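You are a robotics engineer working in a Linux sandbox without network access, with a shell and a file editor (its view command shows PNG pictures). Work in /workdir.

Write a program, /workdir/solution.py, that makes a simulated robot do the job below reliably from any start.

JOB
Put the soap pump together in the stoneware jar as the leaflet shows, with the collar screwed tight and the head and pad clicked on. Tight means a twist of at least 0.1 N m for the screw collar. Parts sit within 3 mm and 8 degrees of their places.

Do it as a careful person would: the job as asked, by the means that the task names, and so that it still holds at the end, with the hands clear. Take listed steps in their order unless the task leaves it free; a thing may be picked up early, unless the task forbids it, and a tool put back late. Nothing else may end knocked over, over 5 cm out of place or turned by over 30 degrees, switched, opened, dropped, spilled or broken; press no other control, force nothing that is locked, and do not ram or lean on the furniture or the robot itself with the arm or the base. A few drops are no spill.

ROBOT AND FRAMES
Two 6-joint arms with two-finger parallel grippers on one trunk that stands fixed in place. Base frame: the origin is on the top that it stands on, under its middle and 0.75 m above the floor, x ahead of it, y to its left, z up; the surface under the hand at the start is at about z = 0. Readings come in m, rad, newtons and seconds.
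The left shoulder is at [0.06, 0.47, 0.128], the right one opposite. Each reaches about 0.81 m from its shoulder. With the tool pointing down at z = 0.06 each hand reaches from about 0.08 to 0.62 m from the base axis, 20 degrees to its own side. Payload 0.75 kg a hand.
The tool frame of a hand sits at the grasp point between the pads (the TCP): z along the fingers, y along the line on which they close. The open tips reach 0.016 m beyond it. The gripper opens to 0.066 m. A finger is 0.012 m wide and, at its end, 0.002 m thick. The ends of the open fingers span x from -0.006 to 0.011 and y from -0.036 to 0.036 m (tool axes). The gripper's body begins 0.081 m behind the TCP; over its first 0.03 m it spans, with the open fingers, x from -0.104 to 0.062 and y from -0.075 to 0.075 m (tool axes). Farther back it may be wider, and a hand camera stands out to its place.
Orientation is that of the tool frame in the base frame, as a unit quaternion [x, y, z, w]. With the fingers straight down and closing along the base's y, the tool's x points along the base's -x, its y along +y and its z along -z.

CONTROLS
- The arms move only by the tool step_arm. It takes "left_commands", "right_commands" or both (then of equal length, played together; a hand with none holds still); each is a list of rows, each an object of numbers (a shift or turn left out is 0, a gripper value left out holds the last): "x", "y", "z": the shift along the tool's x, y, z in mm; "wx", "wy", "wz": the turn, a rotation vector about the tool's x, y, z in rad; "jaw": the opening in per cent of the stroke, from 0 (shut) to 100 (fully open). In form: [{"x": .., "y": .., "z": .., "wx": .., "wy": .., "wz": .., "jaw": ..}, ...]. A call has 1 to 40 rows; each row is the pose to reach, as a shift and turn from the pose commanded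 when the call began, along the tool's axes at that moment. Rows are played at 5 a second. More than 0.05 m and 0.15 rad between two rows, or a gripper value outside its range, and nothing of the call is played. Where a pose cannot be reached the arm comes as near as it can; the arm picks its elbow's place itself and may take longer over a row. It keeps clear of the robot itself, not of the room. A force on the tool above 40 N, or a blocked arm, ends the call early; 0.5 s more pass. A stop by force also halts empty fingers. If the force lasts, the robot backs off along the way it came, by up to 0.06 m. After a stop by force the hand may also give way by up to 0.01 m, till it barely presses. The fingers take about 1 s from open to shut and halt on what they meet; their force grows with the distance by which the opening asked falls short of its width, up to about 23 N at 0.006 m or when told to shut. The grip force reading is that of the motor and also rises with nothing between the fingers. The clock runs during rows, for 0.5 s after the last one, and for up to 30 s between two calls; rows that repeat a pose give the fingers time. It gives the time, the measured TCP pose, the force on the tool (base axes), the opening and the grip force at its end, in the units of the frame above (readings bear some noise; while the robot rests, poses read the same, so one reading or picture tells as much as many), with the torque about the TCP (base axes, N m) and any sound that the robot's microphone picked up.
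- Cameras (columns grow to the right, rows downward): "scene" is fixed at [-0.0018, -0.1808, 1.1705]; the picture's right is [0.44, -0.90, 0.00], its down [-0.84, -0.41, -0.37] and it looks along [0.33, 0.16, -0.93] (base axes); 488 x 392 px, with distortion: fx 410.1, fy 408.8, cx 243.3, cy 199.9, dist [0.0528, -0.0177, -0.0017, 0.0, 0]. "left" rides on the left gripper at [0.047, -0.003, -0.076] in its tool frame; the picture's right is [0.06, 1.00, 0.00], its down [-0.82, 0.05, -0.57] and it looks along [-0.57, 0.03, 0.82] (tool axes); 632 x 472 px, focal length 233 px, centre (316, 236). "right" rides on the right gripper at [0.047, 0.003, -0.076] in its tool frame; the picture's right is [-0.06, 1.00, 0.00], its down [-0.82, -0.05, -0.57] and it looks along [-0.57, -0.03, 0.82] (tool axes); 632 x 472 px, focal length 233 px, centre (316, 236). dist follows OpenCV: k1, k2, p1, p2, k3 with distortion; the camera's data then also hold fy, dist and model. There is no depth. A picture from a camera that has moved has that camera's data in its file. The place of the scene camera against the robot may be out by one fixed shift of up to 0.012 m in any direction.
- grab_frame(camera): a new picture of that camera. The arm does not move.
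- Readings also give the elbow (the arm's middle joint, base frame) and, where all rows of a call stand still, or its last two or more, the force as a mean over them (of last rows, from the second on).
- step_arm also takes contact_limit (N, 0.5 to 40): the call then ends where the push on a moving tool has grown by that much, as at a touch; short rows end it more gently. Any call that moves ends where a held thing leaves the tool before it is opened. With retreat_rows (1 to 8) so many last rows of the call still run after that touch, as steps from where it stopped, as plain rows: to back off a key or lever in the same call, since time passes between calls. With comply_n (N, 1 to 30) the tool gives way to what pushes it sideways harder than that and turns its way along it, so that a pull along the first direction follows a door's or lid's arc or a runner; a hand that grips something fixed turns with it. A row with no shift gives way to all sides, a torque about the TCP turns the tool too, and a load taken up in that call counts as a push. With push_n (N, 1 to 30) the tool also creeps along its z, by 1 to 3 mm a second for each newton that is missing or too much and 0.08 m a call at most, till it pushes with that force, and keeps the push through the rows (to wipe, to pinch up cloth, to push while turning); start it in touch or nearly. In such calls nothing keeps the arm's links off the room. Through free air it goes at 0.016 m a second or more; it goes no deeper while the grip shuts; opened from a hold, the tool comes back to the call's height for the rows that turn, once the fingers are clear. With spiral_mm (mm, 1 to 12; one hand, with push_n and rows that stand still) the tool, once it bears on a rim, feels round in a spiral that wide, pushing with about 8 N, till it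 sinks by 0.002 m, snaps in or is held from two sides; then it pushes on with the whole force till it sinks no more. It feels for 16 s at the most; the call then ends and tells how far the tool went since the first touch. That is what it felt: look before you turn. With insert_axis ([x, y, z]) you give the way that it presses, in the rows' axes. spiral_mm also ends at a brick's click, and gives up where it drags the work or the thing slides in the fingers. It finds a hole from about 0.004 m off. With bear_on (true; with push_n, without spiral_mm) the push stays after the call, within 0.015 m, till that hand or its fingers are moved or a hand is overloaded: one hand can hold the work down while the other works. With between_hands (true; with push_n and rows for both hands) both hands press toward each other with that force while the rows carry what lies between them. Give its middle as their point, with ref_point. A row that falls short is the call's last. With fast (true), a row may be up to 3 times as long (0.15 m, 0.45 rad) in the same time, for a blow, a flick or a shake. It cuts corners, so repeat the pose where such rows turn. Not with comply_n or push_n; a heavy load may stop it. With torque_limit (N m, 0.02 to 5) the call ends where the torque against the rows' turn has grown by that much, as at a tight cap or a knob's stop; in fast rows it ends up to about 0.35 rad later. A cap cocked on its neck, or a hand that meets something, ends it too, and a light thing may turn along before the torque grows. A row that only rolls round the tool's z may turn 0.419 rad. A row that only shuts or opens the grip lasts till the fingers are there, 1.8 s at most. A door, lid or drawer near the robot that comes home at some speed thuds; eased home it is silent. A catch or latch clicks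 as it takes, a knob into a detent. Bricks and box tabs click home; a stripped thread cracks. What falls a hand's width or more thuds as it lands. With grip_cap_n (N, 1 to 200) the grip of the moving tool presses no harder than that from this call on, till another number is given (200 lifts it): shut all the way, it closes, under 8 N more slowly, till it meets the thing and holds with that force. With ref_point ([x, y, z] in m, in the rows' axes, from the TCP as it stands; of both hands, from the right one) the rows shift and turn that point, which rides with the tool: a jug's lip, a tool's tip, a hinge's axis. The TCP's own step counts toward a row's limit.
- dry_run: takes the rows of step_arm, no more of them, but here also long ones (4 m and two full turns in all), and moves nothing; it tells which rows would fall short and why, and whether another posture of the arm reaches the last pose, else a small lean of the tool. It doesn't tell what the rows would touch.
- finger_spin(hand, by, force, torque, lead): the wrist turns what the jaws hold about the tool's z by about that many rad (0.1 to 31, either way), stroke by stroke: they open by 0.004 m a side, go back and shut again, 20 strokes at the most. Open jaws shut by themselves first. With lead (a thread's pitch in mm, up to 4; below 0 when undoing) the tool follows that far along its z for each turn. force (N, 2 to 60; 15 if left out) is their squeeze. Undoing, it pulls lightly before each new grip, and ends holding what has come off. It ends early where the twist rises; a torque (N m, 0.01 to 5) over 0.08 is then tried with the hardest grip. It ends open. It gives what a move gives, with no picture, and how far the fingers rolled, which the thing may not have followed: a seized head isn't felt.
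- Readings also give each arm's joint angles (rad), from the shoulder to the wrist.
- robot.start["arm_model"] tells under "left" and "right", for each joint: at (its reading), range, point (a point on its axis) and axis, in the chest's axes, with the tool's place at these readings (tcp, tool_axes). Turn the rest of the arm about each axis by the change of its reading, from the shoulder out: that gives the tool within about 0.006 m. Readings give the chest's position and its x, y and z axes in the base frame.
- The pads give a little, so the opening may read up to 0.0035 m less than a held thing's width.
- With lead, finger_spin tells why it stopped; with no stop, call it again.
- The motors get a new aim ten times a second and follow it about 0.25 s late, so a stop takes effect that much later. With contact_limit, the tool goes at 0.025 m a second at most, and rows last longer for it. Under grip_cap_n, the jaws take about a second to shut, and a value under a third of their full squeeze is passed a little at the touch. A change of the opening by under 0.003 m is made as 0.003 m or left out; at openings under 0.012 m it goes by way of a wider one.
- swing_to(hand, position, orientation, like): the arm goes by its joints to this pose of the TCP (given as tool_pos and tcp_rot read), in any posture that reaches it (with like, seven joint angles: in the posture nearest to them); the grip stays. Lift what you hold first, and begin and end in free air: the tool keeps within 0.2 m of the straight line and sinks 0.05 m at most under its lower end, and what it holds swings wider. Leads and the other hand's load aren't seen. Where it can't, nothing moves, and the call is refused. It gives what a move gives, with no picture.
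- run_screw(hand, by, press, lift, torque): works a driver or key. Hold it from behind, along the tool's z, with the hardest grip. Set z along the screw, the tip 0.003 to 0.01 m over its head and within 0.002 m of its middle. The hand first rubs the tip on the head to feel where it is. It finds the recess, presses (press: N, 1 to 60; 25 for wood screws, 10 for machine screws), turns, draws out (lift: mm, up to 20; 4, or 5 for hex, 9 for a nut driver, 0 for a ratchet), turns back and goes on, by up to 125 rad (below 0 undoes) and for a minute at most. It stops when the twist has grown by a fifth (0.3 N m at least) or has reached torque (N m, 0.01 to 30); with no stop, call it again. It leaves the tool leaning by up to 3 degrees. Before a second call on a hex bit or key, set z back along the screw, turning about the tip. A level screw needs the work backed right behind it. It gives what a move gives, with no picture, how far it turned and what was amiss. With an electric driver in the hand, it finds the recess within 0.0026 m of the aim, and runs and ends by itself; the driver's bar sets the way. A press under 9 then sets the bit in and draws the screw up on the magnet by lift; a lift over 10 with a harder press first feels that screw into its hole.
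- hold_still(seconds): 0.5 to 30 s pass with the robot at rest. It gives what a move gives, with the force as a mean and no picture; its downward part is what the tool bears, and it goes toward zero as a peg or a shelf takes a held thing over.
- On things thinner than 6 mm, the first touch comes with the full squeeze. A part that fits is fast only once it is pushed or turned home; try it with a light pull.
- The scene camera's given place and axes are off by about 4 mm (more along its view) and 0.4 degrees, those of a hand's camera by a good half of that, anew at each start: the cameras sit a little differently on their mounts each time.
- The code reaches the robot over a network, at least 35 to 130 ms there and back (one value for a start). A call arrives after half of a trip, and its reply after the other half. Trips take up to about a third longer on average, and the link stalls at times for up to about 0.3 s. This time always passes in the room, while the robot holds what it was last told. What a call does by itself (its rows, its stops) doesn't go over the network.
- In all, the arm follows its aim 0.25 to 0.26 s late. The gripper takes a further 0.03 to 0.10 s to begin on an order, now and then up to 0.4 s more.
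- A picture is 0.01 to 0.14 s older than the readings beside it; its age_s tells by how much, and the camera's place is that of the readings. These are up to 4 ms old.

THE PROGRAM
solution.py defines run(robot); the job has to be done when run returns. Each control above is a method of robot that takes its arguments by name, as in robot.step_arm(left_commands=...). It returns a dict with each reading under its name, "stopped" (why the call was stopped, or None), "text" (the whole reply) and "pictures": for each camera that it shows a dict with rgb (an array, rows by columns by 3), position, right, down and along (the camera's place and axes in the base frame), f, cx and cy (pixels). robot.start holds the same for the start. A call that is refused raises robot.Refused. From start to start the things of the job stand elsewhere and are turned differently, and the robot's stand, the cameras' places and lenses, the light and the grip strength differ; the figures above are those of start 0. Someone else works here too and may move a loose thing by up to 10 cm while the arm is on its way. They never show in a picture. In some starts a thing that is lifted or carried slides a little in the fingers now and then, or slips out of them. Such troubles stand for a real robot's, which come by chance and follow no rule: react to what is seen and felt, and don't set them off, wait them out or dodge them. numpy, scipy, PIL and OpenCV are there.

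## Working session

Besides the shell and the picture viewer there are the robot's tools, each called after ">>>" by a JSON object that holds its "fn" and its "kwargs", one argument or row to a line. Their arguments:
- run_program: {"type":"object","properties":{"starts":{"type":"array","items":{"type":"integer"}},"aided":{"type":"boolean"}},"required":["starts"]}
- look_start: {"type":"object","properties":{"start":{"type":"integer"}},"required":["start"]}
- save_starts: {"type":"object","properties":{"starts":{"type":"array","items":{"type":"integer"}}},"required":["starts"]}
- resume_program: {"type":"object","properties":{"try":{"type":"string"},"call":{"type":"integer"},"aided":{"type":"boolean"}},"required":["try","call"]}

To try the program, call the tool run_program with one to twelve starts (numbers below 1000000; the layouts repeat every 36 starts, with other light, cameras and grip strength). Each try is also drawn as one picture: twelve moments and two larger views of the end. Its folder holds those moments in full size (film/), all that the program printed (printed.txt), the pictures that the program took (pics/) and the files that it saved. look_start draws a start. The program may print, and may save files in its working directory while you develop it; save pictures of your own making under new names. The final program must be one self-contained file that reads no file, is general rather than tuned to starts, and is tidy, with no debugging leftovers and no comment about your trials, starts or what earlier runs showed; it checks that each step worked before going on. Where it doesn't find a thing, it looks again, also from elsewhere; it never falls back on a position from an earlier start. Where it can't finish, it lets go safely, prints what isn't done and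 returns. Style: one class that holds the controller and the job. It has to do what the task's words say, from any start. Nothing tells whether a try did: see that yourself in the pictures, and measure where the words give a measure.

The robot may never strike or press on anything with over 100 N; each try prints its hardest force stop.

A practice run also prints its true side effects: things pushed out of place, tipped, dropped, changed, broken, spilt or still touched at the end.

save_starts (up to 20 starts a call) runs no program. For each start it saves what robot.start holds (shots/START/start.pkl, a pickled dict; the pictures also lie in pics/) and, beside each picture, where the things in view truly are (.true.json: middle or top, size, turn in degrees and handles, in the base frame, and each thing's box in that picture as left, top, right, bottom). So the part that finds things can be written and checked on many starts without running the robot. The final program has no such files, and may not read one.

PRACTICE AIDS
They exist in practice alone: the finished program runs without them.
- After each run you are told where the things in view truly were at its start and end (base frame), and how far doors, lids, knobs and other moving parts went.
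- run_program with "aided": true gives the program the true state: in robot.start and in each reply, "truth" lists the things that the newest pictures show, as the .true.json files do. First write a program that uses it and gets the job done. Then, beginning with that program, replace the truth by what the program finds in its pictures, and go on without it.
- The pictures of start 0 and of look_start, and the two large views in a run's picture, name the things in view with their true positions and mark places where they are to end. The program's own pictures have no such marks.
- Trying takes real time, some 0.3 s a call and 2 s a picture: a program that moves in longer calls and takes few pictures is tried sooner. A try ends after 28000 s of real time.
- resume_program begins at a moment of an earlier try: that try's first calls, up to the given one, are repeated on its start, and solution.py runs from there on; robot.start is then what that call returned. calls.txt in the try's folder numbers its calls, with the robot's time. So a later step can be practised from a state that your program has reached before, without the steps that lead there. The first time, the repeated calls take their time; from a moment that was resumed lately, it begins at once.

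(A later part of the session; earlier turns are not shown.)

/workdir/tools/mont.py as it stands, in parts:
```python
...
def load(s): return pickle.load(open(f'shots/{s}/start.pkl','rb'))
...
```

View /workdir/view/a.png

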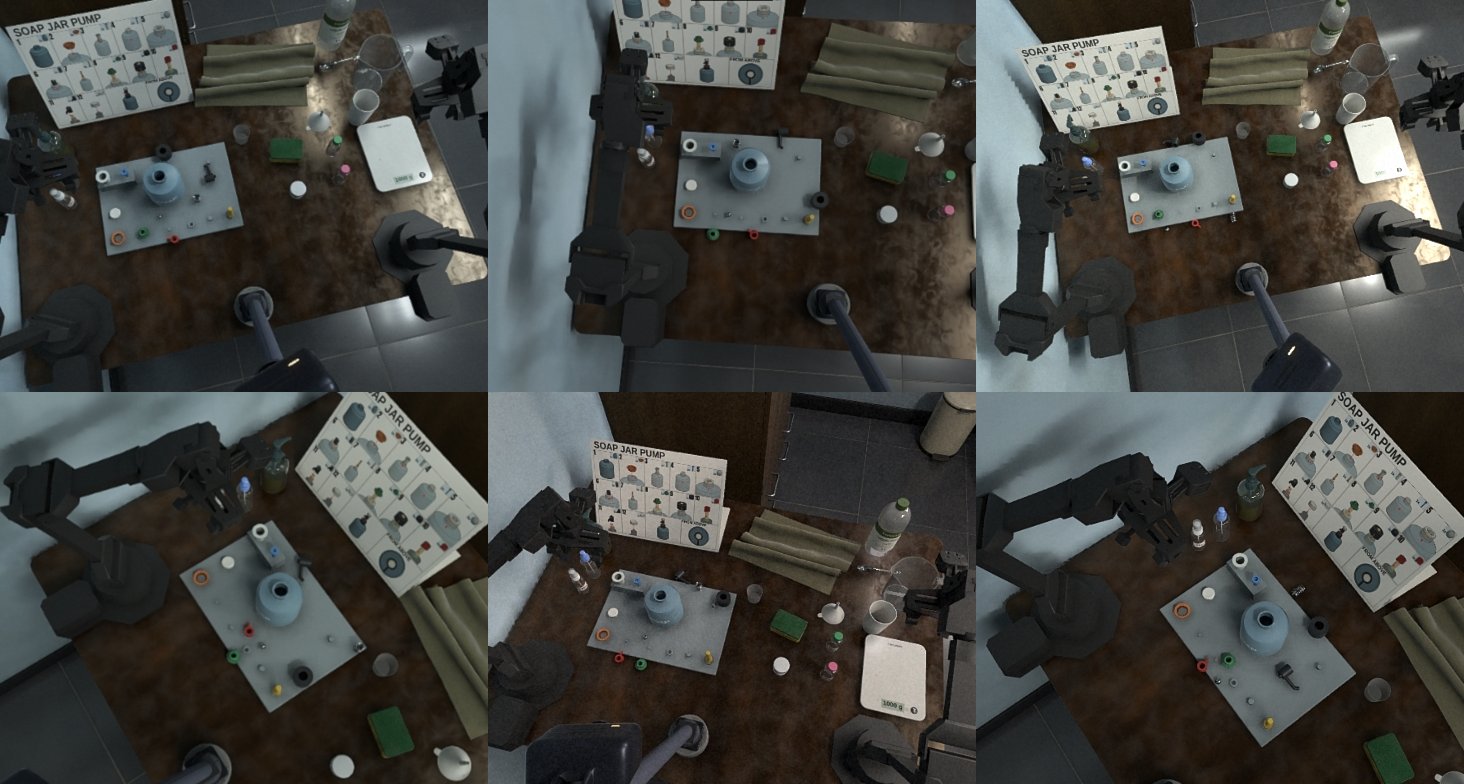

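View /workdir/view/b.png

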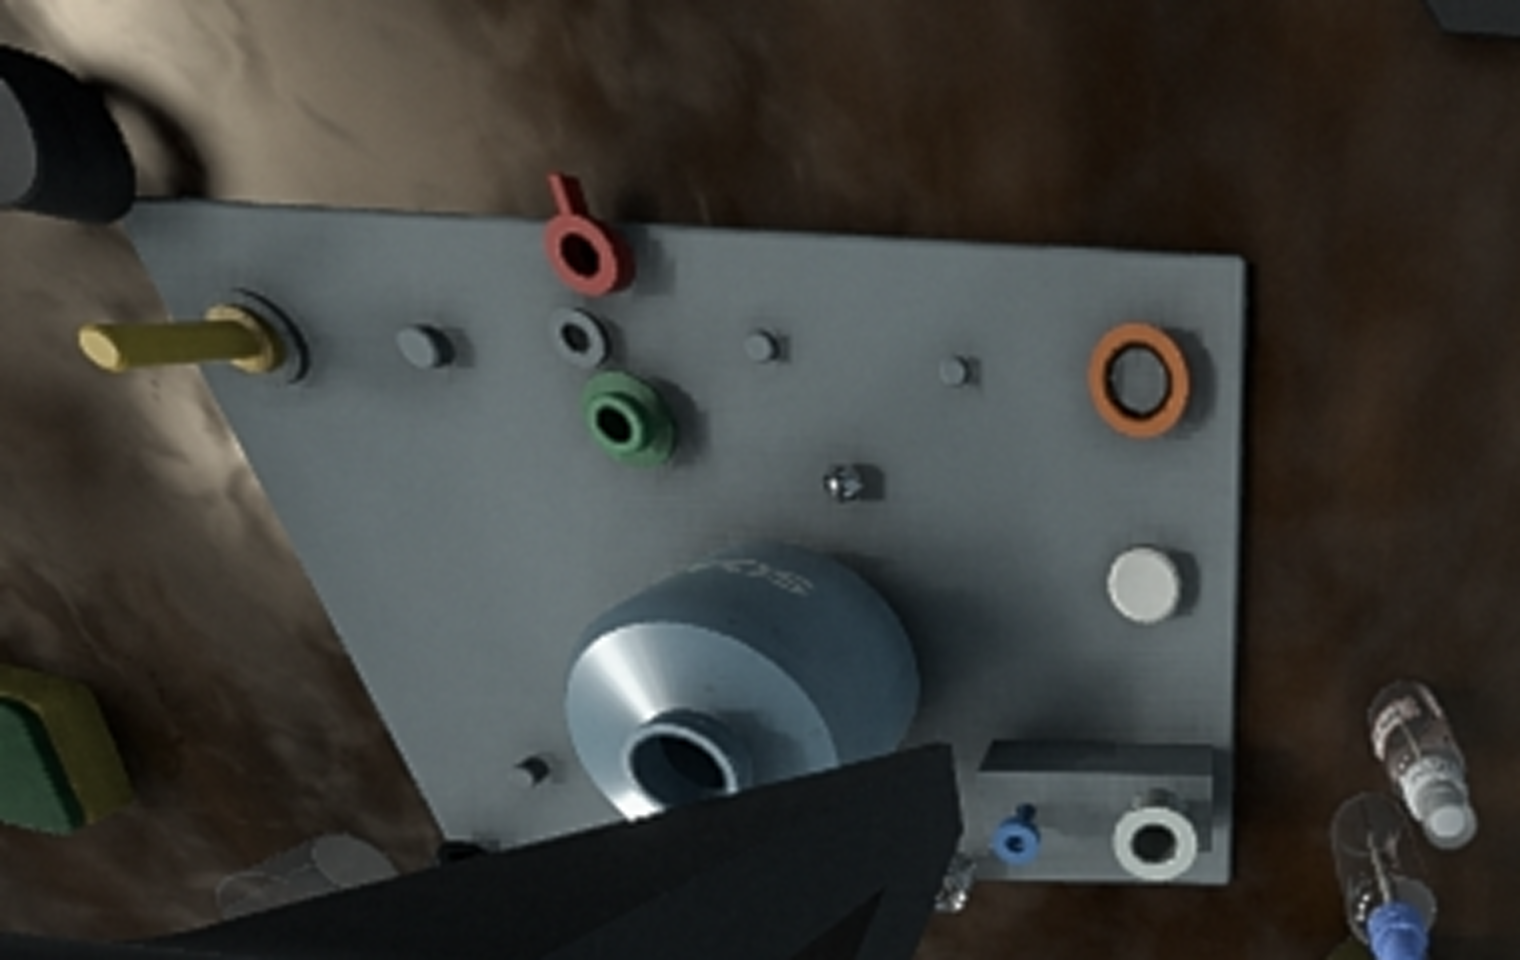

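```bash
cd /workdir; cat > solution.py <<'E'
import numpy as np, os, sys
from scipy.spatial.transform import Rotation as Ro

def down(yaw=0, pitch=0):
    return Ro.from_euler('z',yaw).as_matrix()@Ro.from_euler('y',-pitch).as_matrix()@np.diag([-1.,1,-1])

class C:
    def __init__(s, robot):
        s.r=robot; s.last=robot.start
    def pose(s,h='left'):
        return np.array(s.last[h+'_tool_pos']), Ro.from_quat(s.last[h+'_tcp_rot']).as_matrix()
    def move(s,p,R,h='left',jaw=None,**k):
        p0,R0=s.pose(h)
        d=R0.T@(np.array(p)-p0); w=Ro.from_matrix(R0.T@R).as_rotvec()
        n=int(max(1,np.ceil(np.linalg.norm(d)/0.03),np.ceil(np.linalg.norm(w)/0.12)))
        rows=[]
        for i in range(1,n+1):
            f=i/n
            r=dict(x=d[0]*1e3*f,y=d[1]*1e3*f,z=d[2]*1e3*f,wx=w[0]*f,wy=w[1]*f,wz=w[2]*f)
            if jaw is not None: r['jaw']=jaw
            rows.append(r)
        rows.append(rows[-1])
        s.last=s.r.step_arm(**{h+'_commands':rows},**k)
        p1,R1=s.pose(h)
        print('move',np.round(p,4),'err',np.round((p1-p)*1e3,1),np.round(np.degrees(Ro.from_matrix(R1@R.T).as_rotvec()),2),s.last['stopped'],s.last[h+'_contact_force'],list(s.last['pictures']))
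def run(robot):
    c=C(robot)
    print(os.getcwd(), os.listdir('.'), sys.version, [a for a in dir(robot) if a[0]!='_'])
    for p,pit in [((0.45,0.25,0.25),0.5),((0.55,0.25,0.25),1.0),((0.58,0.33,0.26),1.0),((0.58,0.17,0.26),1.0),((0.58,0.17,0.18),1.0),((0.58,0.33,0.18),1.0)]:
        c.move(p,down(0,pit))
        g=robot.grab_frame(camera='left')
    print(c.last['text']); print(g['text']); print(list(g))
    robot.grab_frame(camera='scene')
E
```

```text
(no output)
```

>>> {"fn": "run_program", "kwargs": {
  "starts": [0],
  "aided": true
}}

```text
start 0: the program ran to its end; ended at 12 s after 13 calls; force stops 0; side effects: none; picture: runs/004_start0/film.png
truly, at the start (base frame, m): neck seal middle [0.265, 0.325, 0.013], turned -90.0 degrees; pump barrel middle [0.435, 0.33, 0.039], turned -90.0 degrees; dip tube middle [0.435, 0.27, 0.04], turned -90.0 degrees; valve ball middle [0.305, 0.206, 0.014], turned 45.0 degrees; pump spring middle [0.486, 0.224, 0.021], turned 169.0 degrees; piston middle [0.265, 0.005, 0.038], turned -90.0 degrees; guide ring middle [0.286, 0.131, 0.017], turned -117.0 degrees; lock sleeve middle [0.23, 0.135, 0.014], turned -88.0 degrees; screw collar middle [0.21, -0.033, 0.017], turned -24.0 degrees; spout head middle [0.504, -0.007, 0.013], turned 45.0 degrees; thumb pad middle [0.34, 0.325, 0.013], turned -90.0 degrees; bottle cap middle [0.3, -0.33, 0.081], turned -85.0 degrees; white spray button middle [0.399, 0.446, 0.109], slid to -0.0 (shut 0.0, open 0.005); spray hood middle [0.399, 0.446, 0.106], turned -25.0 degrees; bottle cap middle [0.39, -0.335, 0.081], turned -95.0 degrees; blue spray button middle [0.461, 0.436, 0.124], slid to -0.0 (shut 0.0, open 0.005)
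truly, at the end (base frame, m): neck seal middle [0.265, 0.325, 0.013], turned -90.0 degrees; pump barrel middle [0.435, 0.33, 0.039], turned -90.0 degrees; dip tube middle [0.435, 0.27, 0.04], turned -90.0 degrees; pump spring middle [0.486, 0.224, 0.021], turned 169.0 degrees; piston middle [0.265, 0.005, 0.038], turned -90.0 degrees; guide ring middle [0.286, 0.131, 0.017], turned -117.0 degrees; lock sleeve middle [0.23, 0.135, 0.014], turned -88.0 degrees; screw collar middle [0.21, -0.033, 0.017], turned -24.0 degrees; spout head middle [0.504, -0.007, 0.013], turned 45.0 degrees; thumb pad middle [0.34, 0.325, 0.013], turned -90.0 degrees; soap pump middle [0.562, 0.451, 0.163], slid to -0.0 (shut 0.0, open 0.011); jar pump leaflet middle [0.712, 0.288, 0.133], turned -89.0 degrees; soap pump bottle middle [0.558, 0.451, 0.067], turned -3.0 degrees; tall spray bottle middle [0.461, 0.436, 0.053], turned 20.0 degrees; slim spray bottle middle [0.399, 0.446, 0.045], turned -25.0 degrees; stoneware jar middle [0.38, 0.17, 0.066], turned -90.0 degrees
truly, parts that move: white spray button slides from 0 (shut) to 5 (open) mm: -0 at the start, -0 to -0 on the way, -0 at the end; blue spray button slides from 0 (shut) to 5 (open) mm: -0 at the start, -0 to -0 on the way, -0 at the end; soap pump slides from 0 (shut) to 11 (open) mm: -0 at the start, -0 to -0 on the way, -0 at the end; pump swivel turns from 0 (shut) to 360 (open) degrees: 0 at the start, 0 to 0 on the way, 0 at the end
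/workdir/runs/004_start0 ['.link', 'solution.py', 'printed.txt', 'pics'] 3.13.15 (main, Aug  5 2026, 12:25:43) [GCC 15.3.0] ['Refused', 'start']
move [0.45 0.25 0.25] err [-0.2  2.3  1.5] [-0.11  0.27  0.44] None [-0.7, 1.0, 1.3] []
move [0.55 0.25 0.25] err [-2.2 -5.9  1.4] [ 0.18  0.07 -0.81] None [0.8, -0.8, 1.8] []
move [0.58 0.33 0.26] err [  3.4   1.2 -12.9] [0.39 0.99 0.48] None [4.4, -2.6, -0.4] []
move [0.58 0.17 0.26] err [-2.6  3.9  7.3] [ 0.26 -0.5   0.01] None [-4.2, 4.3, -1.5] []
move [0.58 0.17 0.18] err [ 3.5 -2.2  6.4] [-0.52 -0.86  0.24] None [0.3, -0.1, 2.2] []
move [0.58 0.33 0.18] err [  0.1  -2.  -11.1] [0.   1.35 0.  ] None [6.2, -2.5, -1.5] []
time: 12.1
left_tool_pos: [0.5801, 0.328, 0.1689]
left_tcp_rot: [0.0, 0.883, 0.0, 0.469]
left_contact_force: [6.2, -2.5, -1.5]
left_ft_torque: [0.05, 0.02, 0.06]
left_finger_gap: 0.066
left_grasp_force: 0.1
left_joint angles: [0.38, 0.18, 0.0, 1.847, -1.082, 0.356, 1.276]
left_elbow: [0.164, 0.4279, 0.412]
right_tool_pos: [0.3009, -0.4701, 0.3241]
right_tcp_rot: [0.003, 1.0, 0.0, -0.007]
right_contact_force: [0.6, 0.1, 0.4]
right_ft_torque: [-0.02, 0.01, -0.02]
right_finger_gap: 0.066
right_grasp_force: 0.0
right_joint angles: [0.0, -0.333, 0.0, 1.59, 0.0, 1.899, 0.005]
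right_elbow: [0.0179, -0.47, 0.4309]
left joints allow a turn about the tool's z of: [4.363, -1.745]
chest position: [0.0, -0.0, 0.1279]
chest axes: [[1.0, 0.0, 0.0], [0.0, 1.0, 0.0], [0.0, 0.0, 1.0]]
taken
['stopped', 'text', 'taken', 'truth', 'pictures']
```

```bash
cd /workdir/runs/004_start0; ls . pics film; cat calls.txt | cut -c1-200
```

```text
.:
calls.txt
film
film.png
pics
printed.txt
solution.py

film:
00_0s.png
01_0s.png
02_6s.png
03_6s.png
04_6s.png
05_12s.png
06_12s.png
07_12s.png
08_12s.png
09_12s.png
10_12s.png
11_12s.png

pics:
000_left.json
000_left.png
000_right.json
000_right.png
000_scene.json
000_scene.png
002_left.json
002_left.png
004_left.json
004_left.png
007_left.json
007_left.png
009_left.json
009_left.png
011_left.json
011_left.png
014_left.json
014_left.png
015_scene.json
015_scene.png
1 2.4 s step_arm
2 2.5 s grab_frame
3 4.4 s step_arm
4 4.5 s grab_frame
5 6.1 s step_arm
6 6.3 s grab_frame
7 8.3 s step_arm
8 8.4 s grab_frame
9 9.9 s step_arm
10 10.0 s grab_frame
11 12.1 s step_arm
12 12.2 s grab_frame
13 12.3 s grab_frame
```

View /workdir/runs/004_start0/film.png

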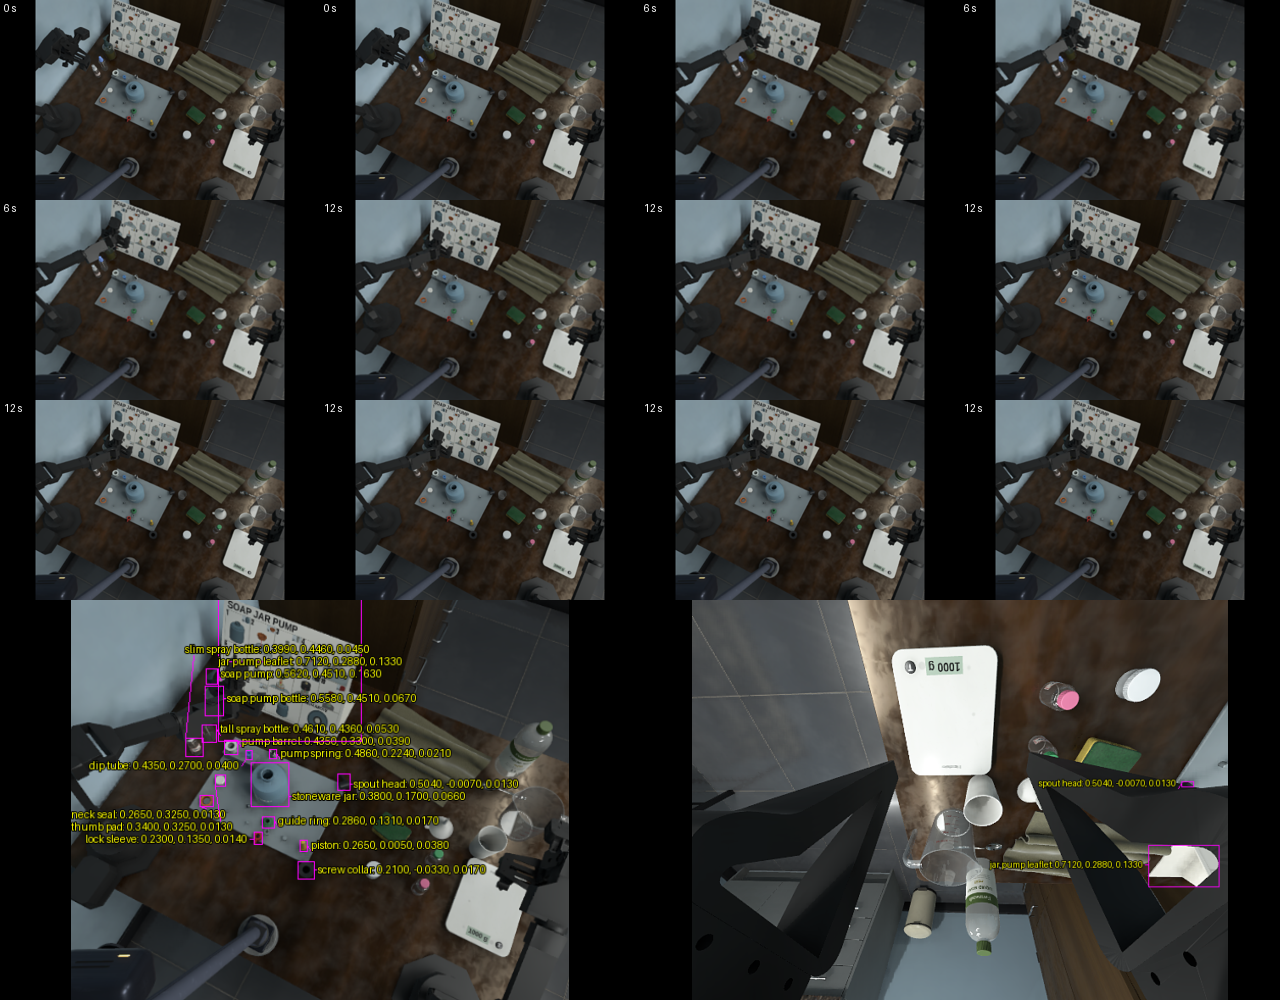

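```bash
cd /workdir; python3 -c "
import cv2,numpy as np
ims=[cv2.imread(f'runs/004_start0/pics/{n:03d}_left.png')[::-1,::-1] for n in (4,7,9,11)]
cv2.imwrite('view/a.png',np.vstack([np.hstack(ims[:2]),np.hstack(ims[2:])]))
"
```

```text
(no output)
```

View /workdir/view/a.png

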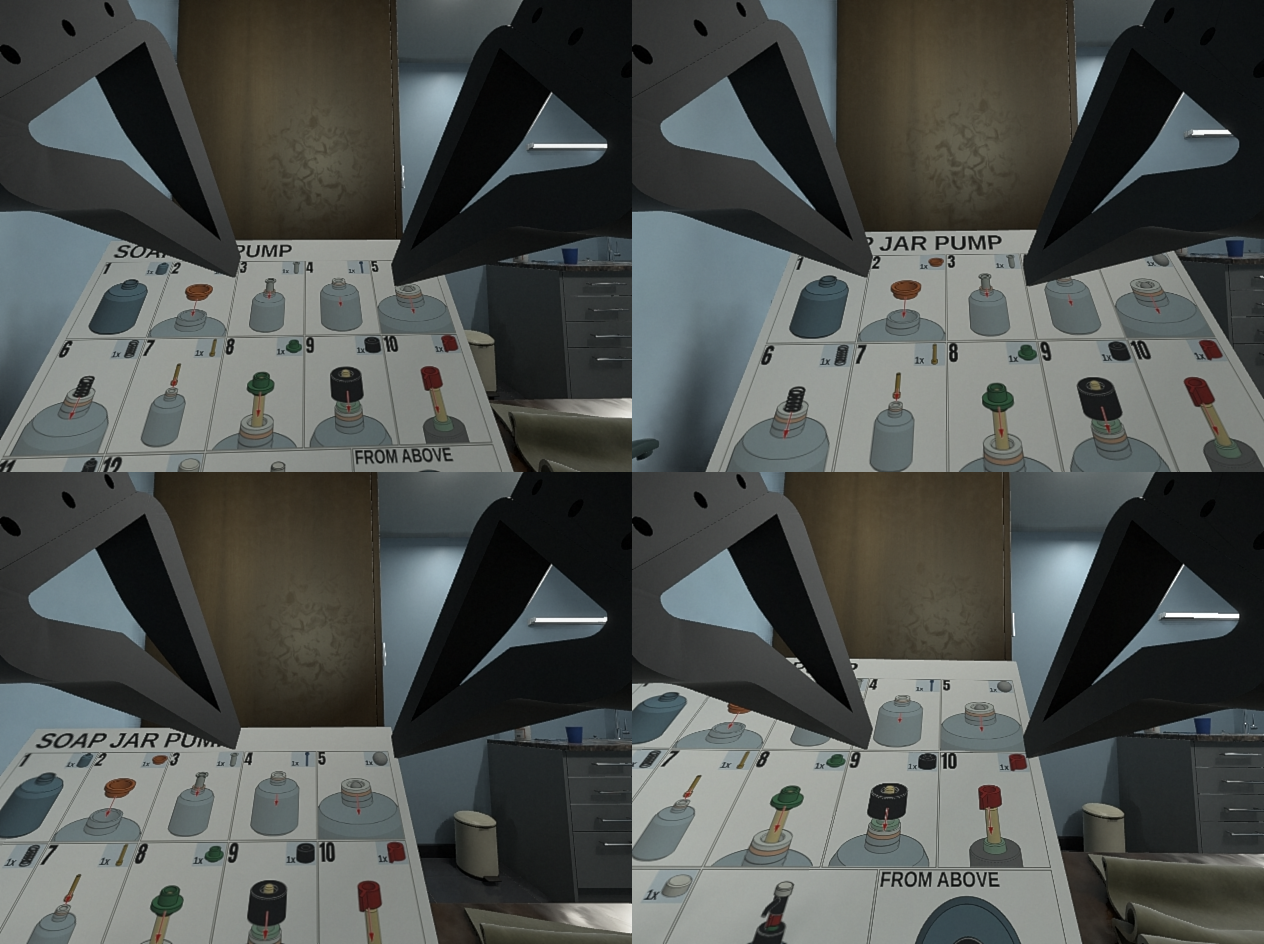

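```bash
cd /workdir; cat > tools/tri.py <<'E'
import json,numpy as np
def cam(p):
    d=json.load(open(p)); return d
def ray(d,u,v):
    r=np.array(d['right'])*(u-d['cx'])/d['f']+np.array(d['down'])*(v-d['cy'])/d['f']+np.array(d['along'])
    return np.array(d['position']),r/np.linalg.norm(r)
def tri(rs):
    A=sum(np.eye(3)-np.outer(r,r) for o,r in rs); b=sum((np.eye(3)-np.outer(r,r))@o for o,r in rs)
    return np.linalg.solve(A,b)
if __name__=='__main__':
    c={n:cam(f'runs/004_start0/pics/{n:03d}_left.json') for n in (4,7,9,11)}
    f=lambda n,u,v: ray(c[n],631-u,471-v)
    print(tri([f(7,1095-632,390),f(9,266,897-472),f(11,889-632,800-472),f(4,345,383)]))
    print(tri([f(7,820-632,310),f(9,30,805-472),f(4,118,310)]))
    print(tri([f(7,1150-632,290),f(9,356,790-472),f(11,981-632,712-472)]))
    print(tri([f(4,353,449),f(11,879-632,872-472)]))
E
python3 tools/tri.py
```

```text
[0.68567514 0.21209563 0.12444198]
[0.71524448 0.45831313 0.17181323]
[0.73287964 0.13628399 0.20125251]
[0.65342522 0.20841042 0.08572994]
```

```bash
cd /workdir; python3 - <<'E'
s=open('solution.py').read()
i=s.index('def run(robot)')
s=s[:i]+'''def run(robot):
    c=C(robot)
    R=down(0,0.3)
    c.move((0.5,0.3,0.28),R)
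    for z,ys in [(0.2,[0.42,0.3,0.17]),(0.13,[0.17,0.3,0.38]),(0.07,[0.38,0.3,0.23,0.16])]:
        x=0.653+(z-0.086)*0.7
        for y in ys:
            cam=np.array([x,y,z])+0.13*np.array([-0.82,0,0.57])
            p=cam-R@np.array([0.047,0,-0.076])
            c.move(p,R)
            g=robot.grab_frame(camera='left')
    c.move((0.5,0.2,0.28),R)
'''
open('solution.py','w').write(s)
E
```

```text
(no output)
```

>>> {"fn": "run_program", "kwargs": {
  "starts": [0]
}}

```text
start 0: the program ran to its end; ended at 20 s after 22 calls; force stops 0; side effects: soap bottle tipped; soap bottle was pushed out of place; picture: runs/005_start0/film.png
truly, at the start (base frame, m): neck seal middle [0.265, 0.325, 0.013], turned -90.0 degrees; pump barrel middle [0.435, 0.33, 0.039], turned -90.0 degrees; dip tube middle [0.435, 0.27, 0.04], turned -90.0 degrees; valve ball middle [0.305, 0.206, 0.014], turned 45.0 degrees; pump spring middle [0.486, 0.224, 0.021], turned 169.0 degrees; piston middle [0.265, 0.005, 0.038], turned -90.0 degrees; guide ring middle [0.286, 0.131, 0.017], turned -117.0 degrees; lock sleeve middle [0.23, 0.135, 0.014], turned -88.0 degrees; screw collar middle [0.21, -0.033, 0.017], turned -24.0 degrees; spout head middle [0.504, -0.007, 0.013], turned 45.0 degrees; thumb pad middle [0.34, 0.325, 0.013], turned -90.0 degrees; bottle cap middle [0.3, -0.33, 0.081], turned -85.0 degrees; white spray button middle [0.399, 0.446, 0.109], slid to -0.0 (shut 0.0, open 0.005); spray hood middle [0.399, 0.446, 0.106], turned -25.0 degrees; bottle cap middle [0.39, -0.335, 0.081], turned -95.0 degrees; blue spray button middle [0.461, 0.436, 0.124], slid to -0.0 (shut 0.0, open 0.005)
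truly, at the end (base frame, m): neck seal middle [0.265, 0.325, 0.013], turned -90.0 degrees; pump barrel middle [0.435, 0.33, 0.039], turned -90.0 degrees; dip tube middle [0.435, 0.27, 0.04], turned -90.0 degrees; pump spring middle [0.486, 0.224, 0.021], turned 169.0 degrees; piston middle [0.265, 0.005, 0.038], turned -90.0 degrees; guide ring middle [0.286, 0.131, 0.017], turned -117.0 degrees; lock sleeve middle [0.23, 0.135, 0.014], turned -88.0 degrees; screw collar middle [0.21, -0.033, 0.017], turned -24.0 degrees; spout head middle [0.504, -0.007, 0.013], turned 45.0 degrees; thumb pad middle [0.34, 0.325, 0.013], turned -90.0 degrees; stoneware jar middle [0.38, 0.17, 0.066], turned -90.0 degrees; bottle cap middle [0.3, -0.33, 0.081], turned -85.0 degrees; soap pump middle [0.552, 0.347, 0.031], slid to -0.0 (shut 0.0, open 0.011); jar pump leaflet middle [0.712, 0.288, 0.133], turned -89.0 degrees; bottle cap middle [0.39, -0.335, 0.081], turned -95.0 degrees; parts board middle [0.36, 0.17, 0.022], turned -90.0 degrees
truly, parts that move: white spray button slides from 0 (shut) to 5 (open) mm: -0 at the start, -0 to -0 on the way, -0 at the end; blue spray button slides from 0 (shut) to 5 (open) mm: -0 at the start, -0 to -0 on the way, -0 at the end; soap pump slides from 0 (shut) to 11 (open) mm: -0 at the start, -0 to 3 on the way, -0 at the end; pump swivel turns from 0 (shut) to 360 (open) degrees: 0 at the start, -11.4 to 0 on the way, -11.4 at the end
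move [0.5  0.3  0.28] err [-2.7 -2.7 -2.7] [ 0.13  0.98 -0.1 ] None [-5.3, 1.6, -2.4] []
move [0.6936 0.42   0.2154] err [-54.5 -34.   20. ] [-0.03  0.05  0.23] None [-3.3, 0.0, 0.1] []
move [0.6936 0.3    0.2154] err [-53.9  85.8  18.8] [-0.05  0.05  0.34] None [-2.4, 0.4, 0.6] []
move [0.6936 0.17   0.2154] err [-53.7 215.7  18.3] [-0.05  0.05  0.34] None [-0.9, 0.0, 0.9] []
move [0.6446 0.17   0.1454] err [ -5.7 148.9  61.2] [ 0.16  0.28 -0.32] None [-2.6, 0.6, 0.6] []
move [0.6446 0.3    0.1454] err [  3.2   2.7 -13.3] [0.21 0.86 0.15] None [12.5, -4.4, 1.7] []
move [0.6446 0.38   0.1454] err [-1.2 -1.4  0.1] [-0.43  0.17  0.52] None [10.7, -2.3, 1.2] []
move [0.6026 0.38   0.0854] err [ 5.9  2.4 19.4] [ 0.48 -2.51 -0.86] None [7.7, -0.9, 8.7] []
move [0.6026 0.3    0.0854] err [-7.6 -5.1 -6.1] [-0.21  1.09 -0.15] None [-7.6, 2.9, -0.3] []
move [0.6026 0.23   0.0854] err [ 2.2  4.5 -0.6] [0.03 0.17 0.58] None [-6.3, 3.7, -0.5] []
move [0.6026 0.16   0.0854] err [ 1.4 -1.1 -0.1] [ 0.03 -0.06 -0.23] None [-10.5, 6.9, -0.8] []
move [0.5  0.2  0.28] err [  1.1   0.  -13.8] [0.52 0.98 0.43] None [1.9, -0.2, -1.8] []
```

```bash
cd /workdir; ls runs/005_start0/pics/*left.png; python3 -c "
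import cv2,numpy as np,glob
fs=sorted(glob.glob('runs/005_start0/pics/*left.png'))[1:]
ims=[cv2.imread(f)[::-1,::-1] for f in fs]
u=lambda im:cv2.resize(im,None,fx=1.3,fy=1.3,interpolation=cv2.INTER_CUBIC)
cv2.imwrite('view/a.png',np.vstack([np.hstack([u(ims[0]),u(ims[4])]),np.hstack([u(ims[6]),u(ims[8])])]))
"
```

```text
runs/005_start0/pics/000_left.png
runs/005_start0/pics/003_left.png
runs/005_start0/pics/006_left.png
runs/005_start0/pics/008_left.png
runs/005_start0/pics/010_left.png
runs/005_start0/pics/012_left.png
runs/005_start0/pics/015_left.png
runs/005_start0/pics/017_left.png
runs/005_start0/pics/019_left.png
runs/005_start0/pics/021_left.png
runs/005_start0/pics/024_left.png
```

View /workdir/view/a.png

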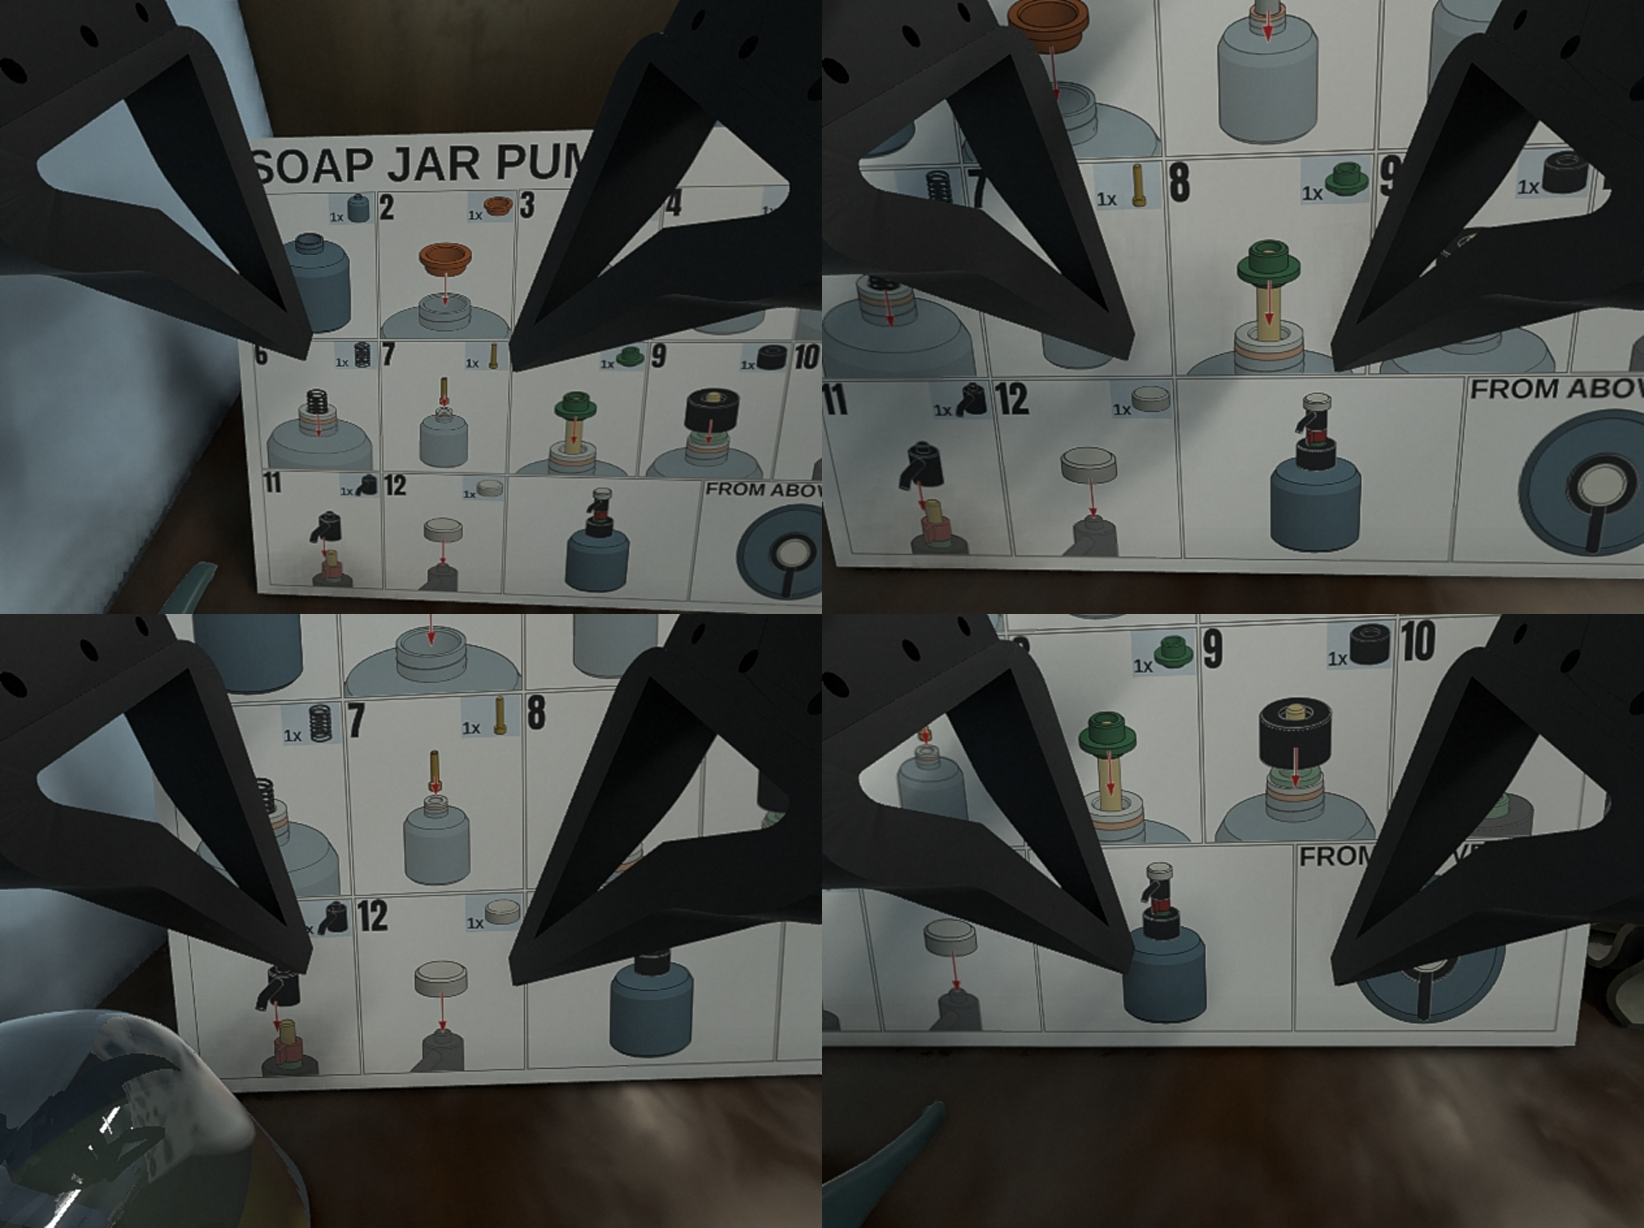

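```bash
cd /workdir; python3 -c "
import cv2,numpy as np,glob
L=lambda p:cv2.imread(p)[::-1,::-1]
def crop(im,x,y,w,h,s): 
    c=cv2.resize(im[y:y+h,x:x+w],None,fx=s,fy=s,interpolation=cv2.INTER_CUBIC); return np.clip((c/255.)**0.7*300,0,255).astype(np.uint8)
a=L('runs/005_start0/pics/024_left.png');b=L('runs/005_start0/pics/012_left.png');c=L('runs/005_start0/pics/017_left.png');d=L('runs/004_start0/pics/011_left.png')
top=np.hstack([cv2.resize(a,(800,600)),crop(d,300,280,133,100,6)[:600,:800]])
bot=np.hstack([crop(b,20,280,150,150,4),crop(b,320,285,120,150,4),crop(c,170,215,130,150,4)])
bot=bot[:,:top.shape[1]]
cv2.imwrite('view/a.png',np.vstack([top[:,:bot.shape[1]],bot]))
"
```

```text
(no output)
```

View /workdir/view/a.png

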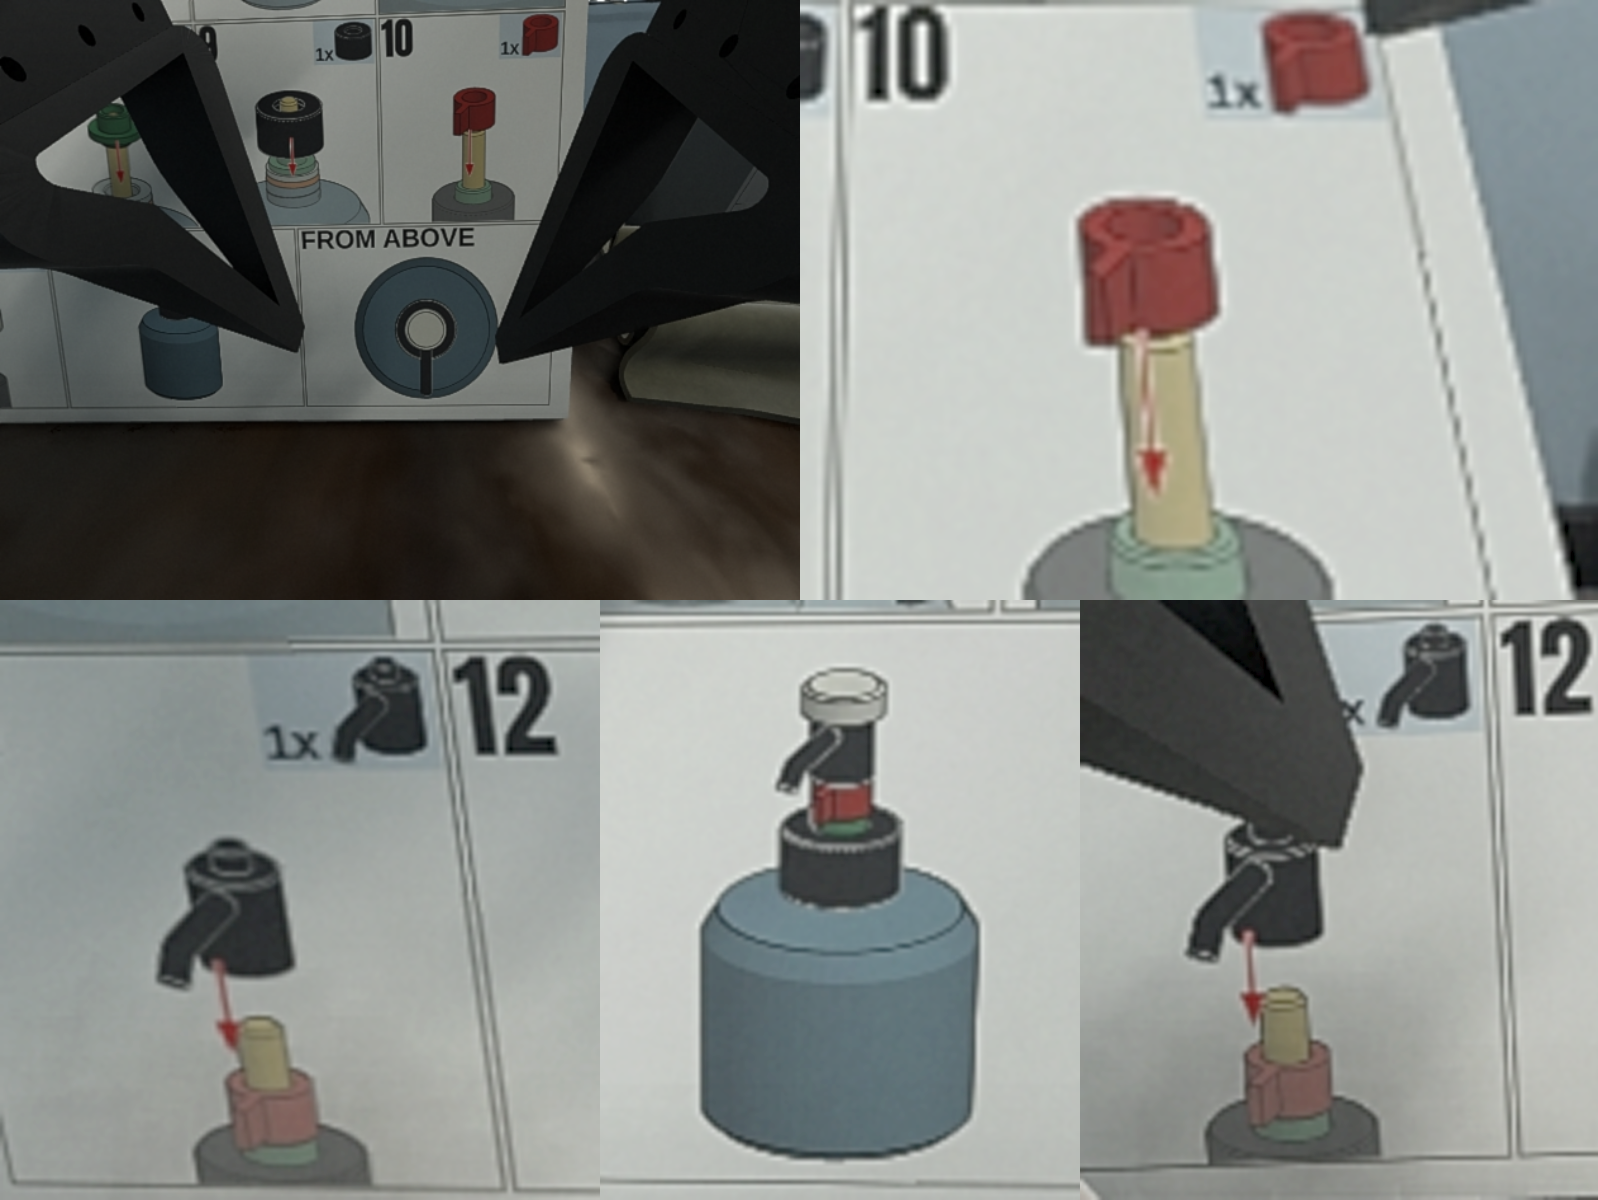

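```bash
cd /workdir
cat > tools/kin.py <<'E'
import numpy as np
from scipy.spatial.transform import Rotation as Ro
def rot(w):
    w=np.asarray(w,float); a=np.linalg.norm(w)
    if a<1e-12: return np.eye(3)
    x,y,z=w/a; K=np.array([[0,-z,y],[z,0,-x],[-y,x,0]])
    return np.eye(3)+np.sin(a)*K+(1-np.cos(a))*K@K
def log(R): return Ro.from_matrix(R).as_rotvec()
def down(yaw=0,pitch=0,roll=0):
    return rot([0,0,yaw])@rot([0,-pitch,0])@rot([roll,0,0])@np.diag([-1.,1,-1])
J6=[0,1,3,4,5,6]
class Arm:
    def __init__(s,start,h='left'):
        m=start['arm_model'][h]; c=np.array(start['chest position'])
        s.at=np.array(m['at'])[J6]; s.rng=np.array(m['range'])[J6]
        s.pt=np.array(m['point'])[J6]+c; a=np.array(m['axis'])[J6]; s.ax=a/np.linalg.norm(a,axis=1)[:,None]
        s.tcp=np.array(m['tcp'])+c; s.R=Ro.from_matrix(np.array(m['tool_axes']).T).as_matrix()
    def fk(s,q,full=False):
        R=np.eye(3); t=np.zeros(3); P=[];A=[]
        for i in range(6):
            P.append(R@s.pt[i]+t); A.append(R@s.ax[i])
            Ri=rot(s.ax[i]*(q[i]-s.at[i])); t=R@(s.pt[i]-Ri@s.pt[i])+t; R=R@Ri
        p=R@s.tcp+t
        if full: return p,R@s.R,np.array(P),np.array(A)
        return p,R@s.R
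    def jac(s,q):
        p,R,P,A=s.fk(q,True)
        return np.vstack([np.cross(A,p-P).T,A.T])
    def ik(s,p,R,q):
        q=np.array(q,float)
        for _ in range(60):
            p0,R0=s.fk(q); e=np.r_[p-p0,log(R@R0.T)]
            if np.abs(e).max()<1e-7: break
            J=s.jac(q); dq=np.linalg.solve(J.T@J+1e-6*np.eye(6),J.T@e); q+=dq*min(1,0.4/np.abs(dq).max())
        return q
E
cat > solution.py <<'E'
import sys,pickle; sys.path.insert(0,'/workdir/tools')
from kin import *
class C:
    def __init__(s, robot):
        s.r=robot; s.last=robot.start; s.arm=Arm(robot.start); s.log=[]
    def rec(s,tag):
        s.log.append((tag,s.p.copy(),s.R.copy(),{k:v for k,v in s.last.items() if k!='pictures'}))
    def swing(s,p,R):
        s.last=s.r.swing_to(hand='left',position=list(map(float,p)),orientation=list(map(float,Ro.from_matrix(R).as_quat())),like=list(s.last['left_joint angles']))
        s.p=np.array(p,float); s.R=R; s.rec('swing'); print(s.last['text'][:400])
    def move(s,p,R=None,tag='',step=0.03,hold=1,**k):
        R=s.R if R is None else R; p=np.array(p,float)
        d=s.R.T@(p-s.p); w=log(s.R.T@R)
        n=int(max(1,np.ceil(np.linalg.norm(d)/step),np.ceil(np.linalg.norm(w)/0.12)))
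        rows=[dict(x=d[0]*1e3*f,y=d[1]*1e3*f,z=d[2]*1e3*f,wx=w[0]*f,wy=w[1]*f,wz=w[2]*f) for f in np.arange(1,n+1)/n]
        rows+=[rows[-1]]*hold
        s.last=s.r.step_arm(left_commands=rows,**k); s.p=p; s.R=R; s.rec(tag)
def run(robot):
    c=C(robot); rng=np.random.default_rng(0)
    c.swing((0.38,0.17,0.22),down(-0.75))
    for i in range(2):
        c.last=robot.hold_still(seconds=1); c.rec('hold')
    p0=c.p.copy()
    for ax in range(3):
        e=np.eye(3)[ax]
        for k in list(range(1,9))+list(range(7,-9,-1))+list(range(-7,1)):
            c.move(p0+e*k*0.002,tag='line%d'%ax,hold=0)
    for i in range(2):
        c.last=robot.hold_still(seconds=2); c.rec('hold')
    for i in range(80):
        p=np.array([rng.uniform(0.22,0.42),rng.uniform(0.03,0.33),rng.uniform(0.17,0.27)])
        az=np.arctan2(p[1]-0.47,p[0]-0.06)
        c.move(p,down(az+rng.uniform(-1.2,1.2),rng.uniform(-0.2,0.3),rng.uniform(-0.2,0.2)),tag='rand')
        if i%4==0:
            c.last=robot.hold_still(seconds=1); c.rec('hold')
    print(robot.dry_run(left_commands=[dict(x=-600)])['text'])
    pickle.dump((robot.start,c.log),open('log.pkl','wb'))
E
```

```text
(no output)
```

>>> {"fn": "run_program", "kwargs": {
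  "starts": [0]
}}

```text
start 0: the program ran to its end; ended at 330 s after 202 calls; force stops 0; side effects: none; picture: runs/006_start0/film.png
truly, at the start (base frame, m): neck seal middle [0.265, 0.325, 0.013], turned -90.0 degrees; pump barrel middle [0.435, 0.33, 0.039], turned -90.0 degrees; dip tube middle [0.435, 0.27, 0.04], turned -90.0 degrees; valve ball middle [0.305, 0.206, 0.014], turned 45.0 degrees; pump spring middle [0.486, 0.224, 0.021], turned 169.0 degrees; piston middle [0.265, 0.005, 0.038], turned -90.0 degrees; guide ring middle [0.286, 0.131, 0.017], turned -117.0 degrees; lock sleeve middle [0.23, 0.135, 0.014], turned -88.0 degrees; screw collar middle [0.21, -0.033, 0.017], turned -24.0 degrees; spout head middle [0.504, -0.007, 0.013], turned 45.0 degrees; thumb pad middle [0.34, 0.325, 0.013], turned -90.0 degrees; bottle cap middle [0.3, -0.33, 0.081], turned -85.0 degrees; white spray button middle [0.399, 0.446, 0.109], slid to -0.0 (shut 0.0, open 0.005); spray hood middle [0.399, 0.446, 0.106], turned -25.0 degrees; bottle cap middle [0.39, -0.335, 0.081], turned -95.0 degrees; blue spray button middle [0.461, 0.436, 0.124], slid to -0.0 (shut 0.0, open 0.005)
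truly, at the end (base frame, m): neck seal middle [0.265, 0.325, 0.013], turned -90.0 degrees; pump barrel middle [0.435, 0.33, 0.039], turned -90.0 degrees; dip tube middle [0.435, 0.27, 0.04], turned -90.0 degrees; valve ball middle [0.305, 0.206, 0.014], turned 45.0 degrees; pump spring middle [0.486, 0.224, 0.021], turned 169.0 degrees; piston middle [0.265, 0.005, 0.038], turned -90.0 degrees; guide ring middle [0.286, 0.131, 0.017], turned -117.0 degrees; lock sleeve middle [0.23, 0.135, 0.014], turned -88.0 degrees; screw collar middle [0.21, -0.033, 0.017], turned -24.0 degrees; spout head middle [0.504, -0.007, 0.013], turned 43.0 degrees; thumb pad middle [0.34, 0.325, 0.013], turned -90.0 degrees; stoneware jar middle [0.405, 0.17, 0.066], turned -99.0 degrees; parts board middle [0.36, 0.17, 0.022], turned -90.0 degrees; bottle cap middle [0.3, -0.33, 0.081], turned -85.0 degrees; bottle cap middle [0.39, -0.335, 0.081], turned -95.0 degrees; medium travel bottle middle [0.3, -0.33, 0.043], turned -85.0 degrees
truly, parts that move: white spray button slides from 0 (shut) to 5 (open) mm: -0 at the start, -0 to -0 on the way, -0 at the end; blue spray button slides from 0 (shut) to 5 (open) mm: -0 at the start, -0 to -0 on the way, -0 at the end
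time: 1.4
left_tool_pos: [0.3791, 0.1735, 0.2125]
left_tcp_rot: [0.361, 0.933, 0.005, -0.012]
left_contact_force: [-5.1, 4.3, -2.5]
left_ft_torque: [0.02, 0.02, 0.05]
left_finger_gap: 0.066
left_grasp_force: 0.1
left_joint angles: [0.749, 0.283, 0.0, 1.246, 0.0, 1.639, 0.01]
left_elbow: [0.163, 0.374, 0.4]
right_tool_pos: [0.301, -0.4702, 0.3242]
right_tcp_rot: [0.003, 1.0, 0.0, -0.007]
right_cont
left hand would fall short: row 1 (row 1: the arm is stretched; short by 0.344 m and 0.0 rad; no clear posture reaches the last pose from here)
```

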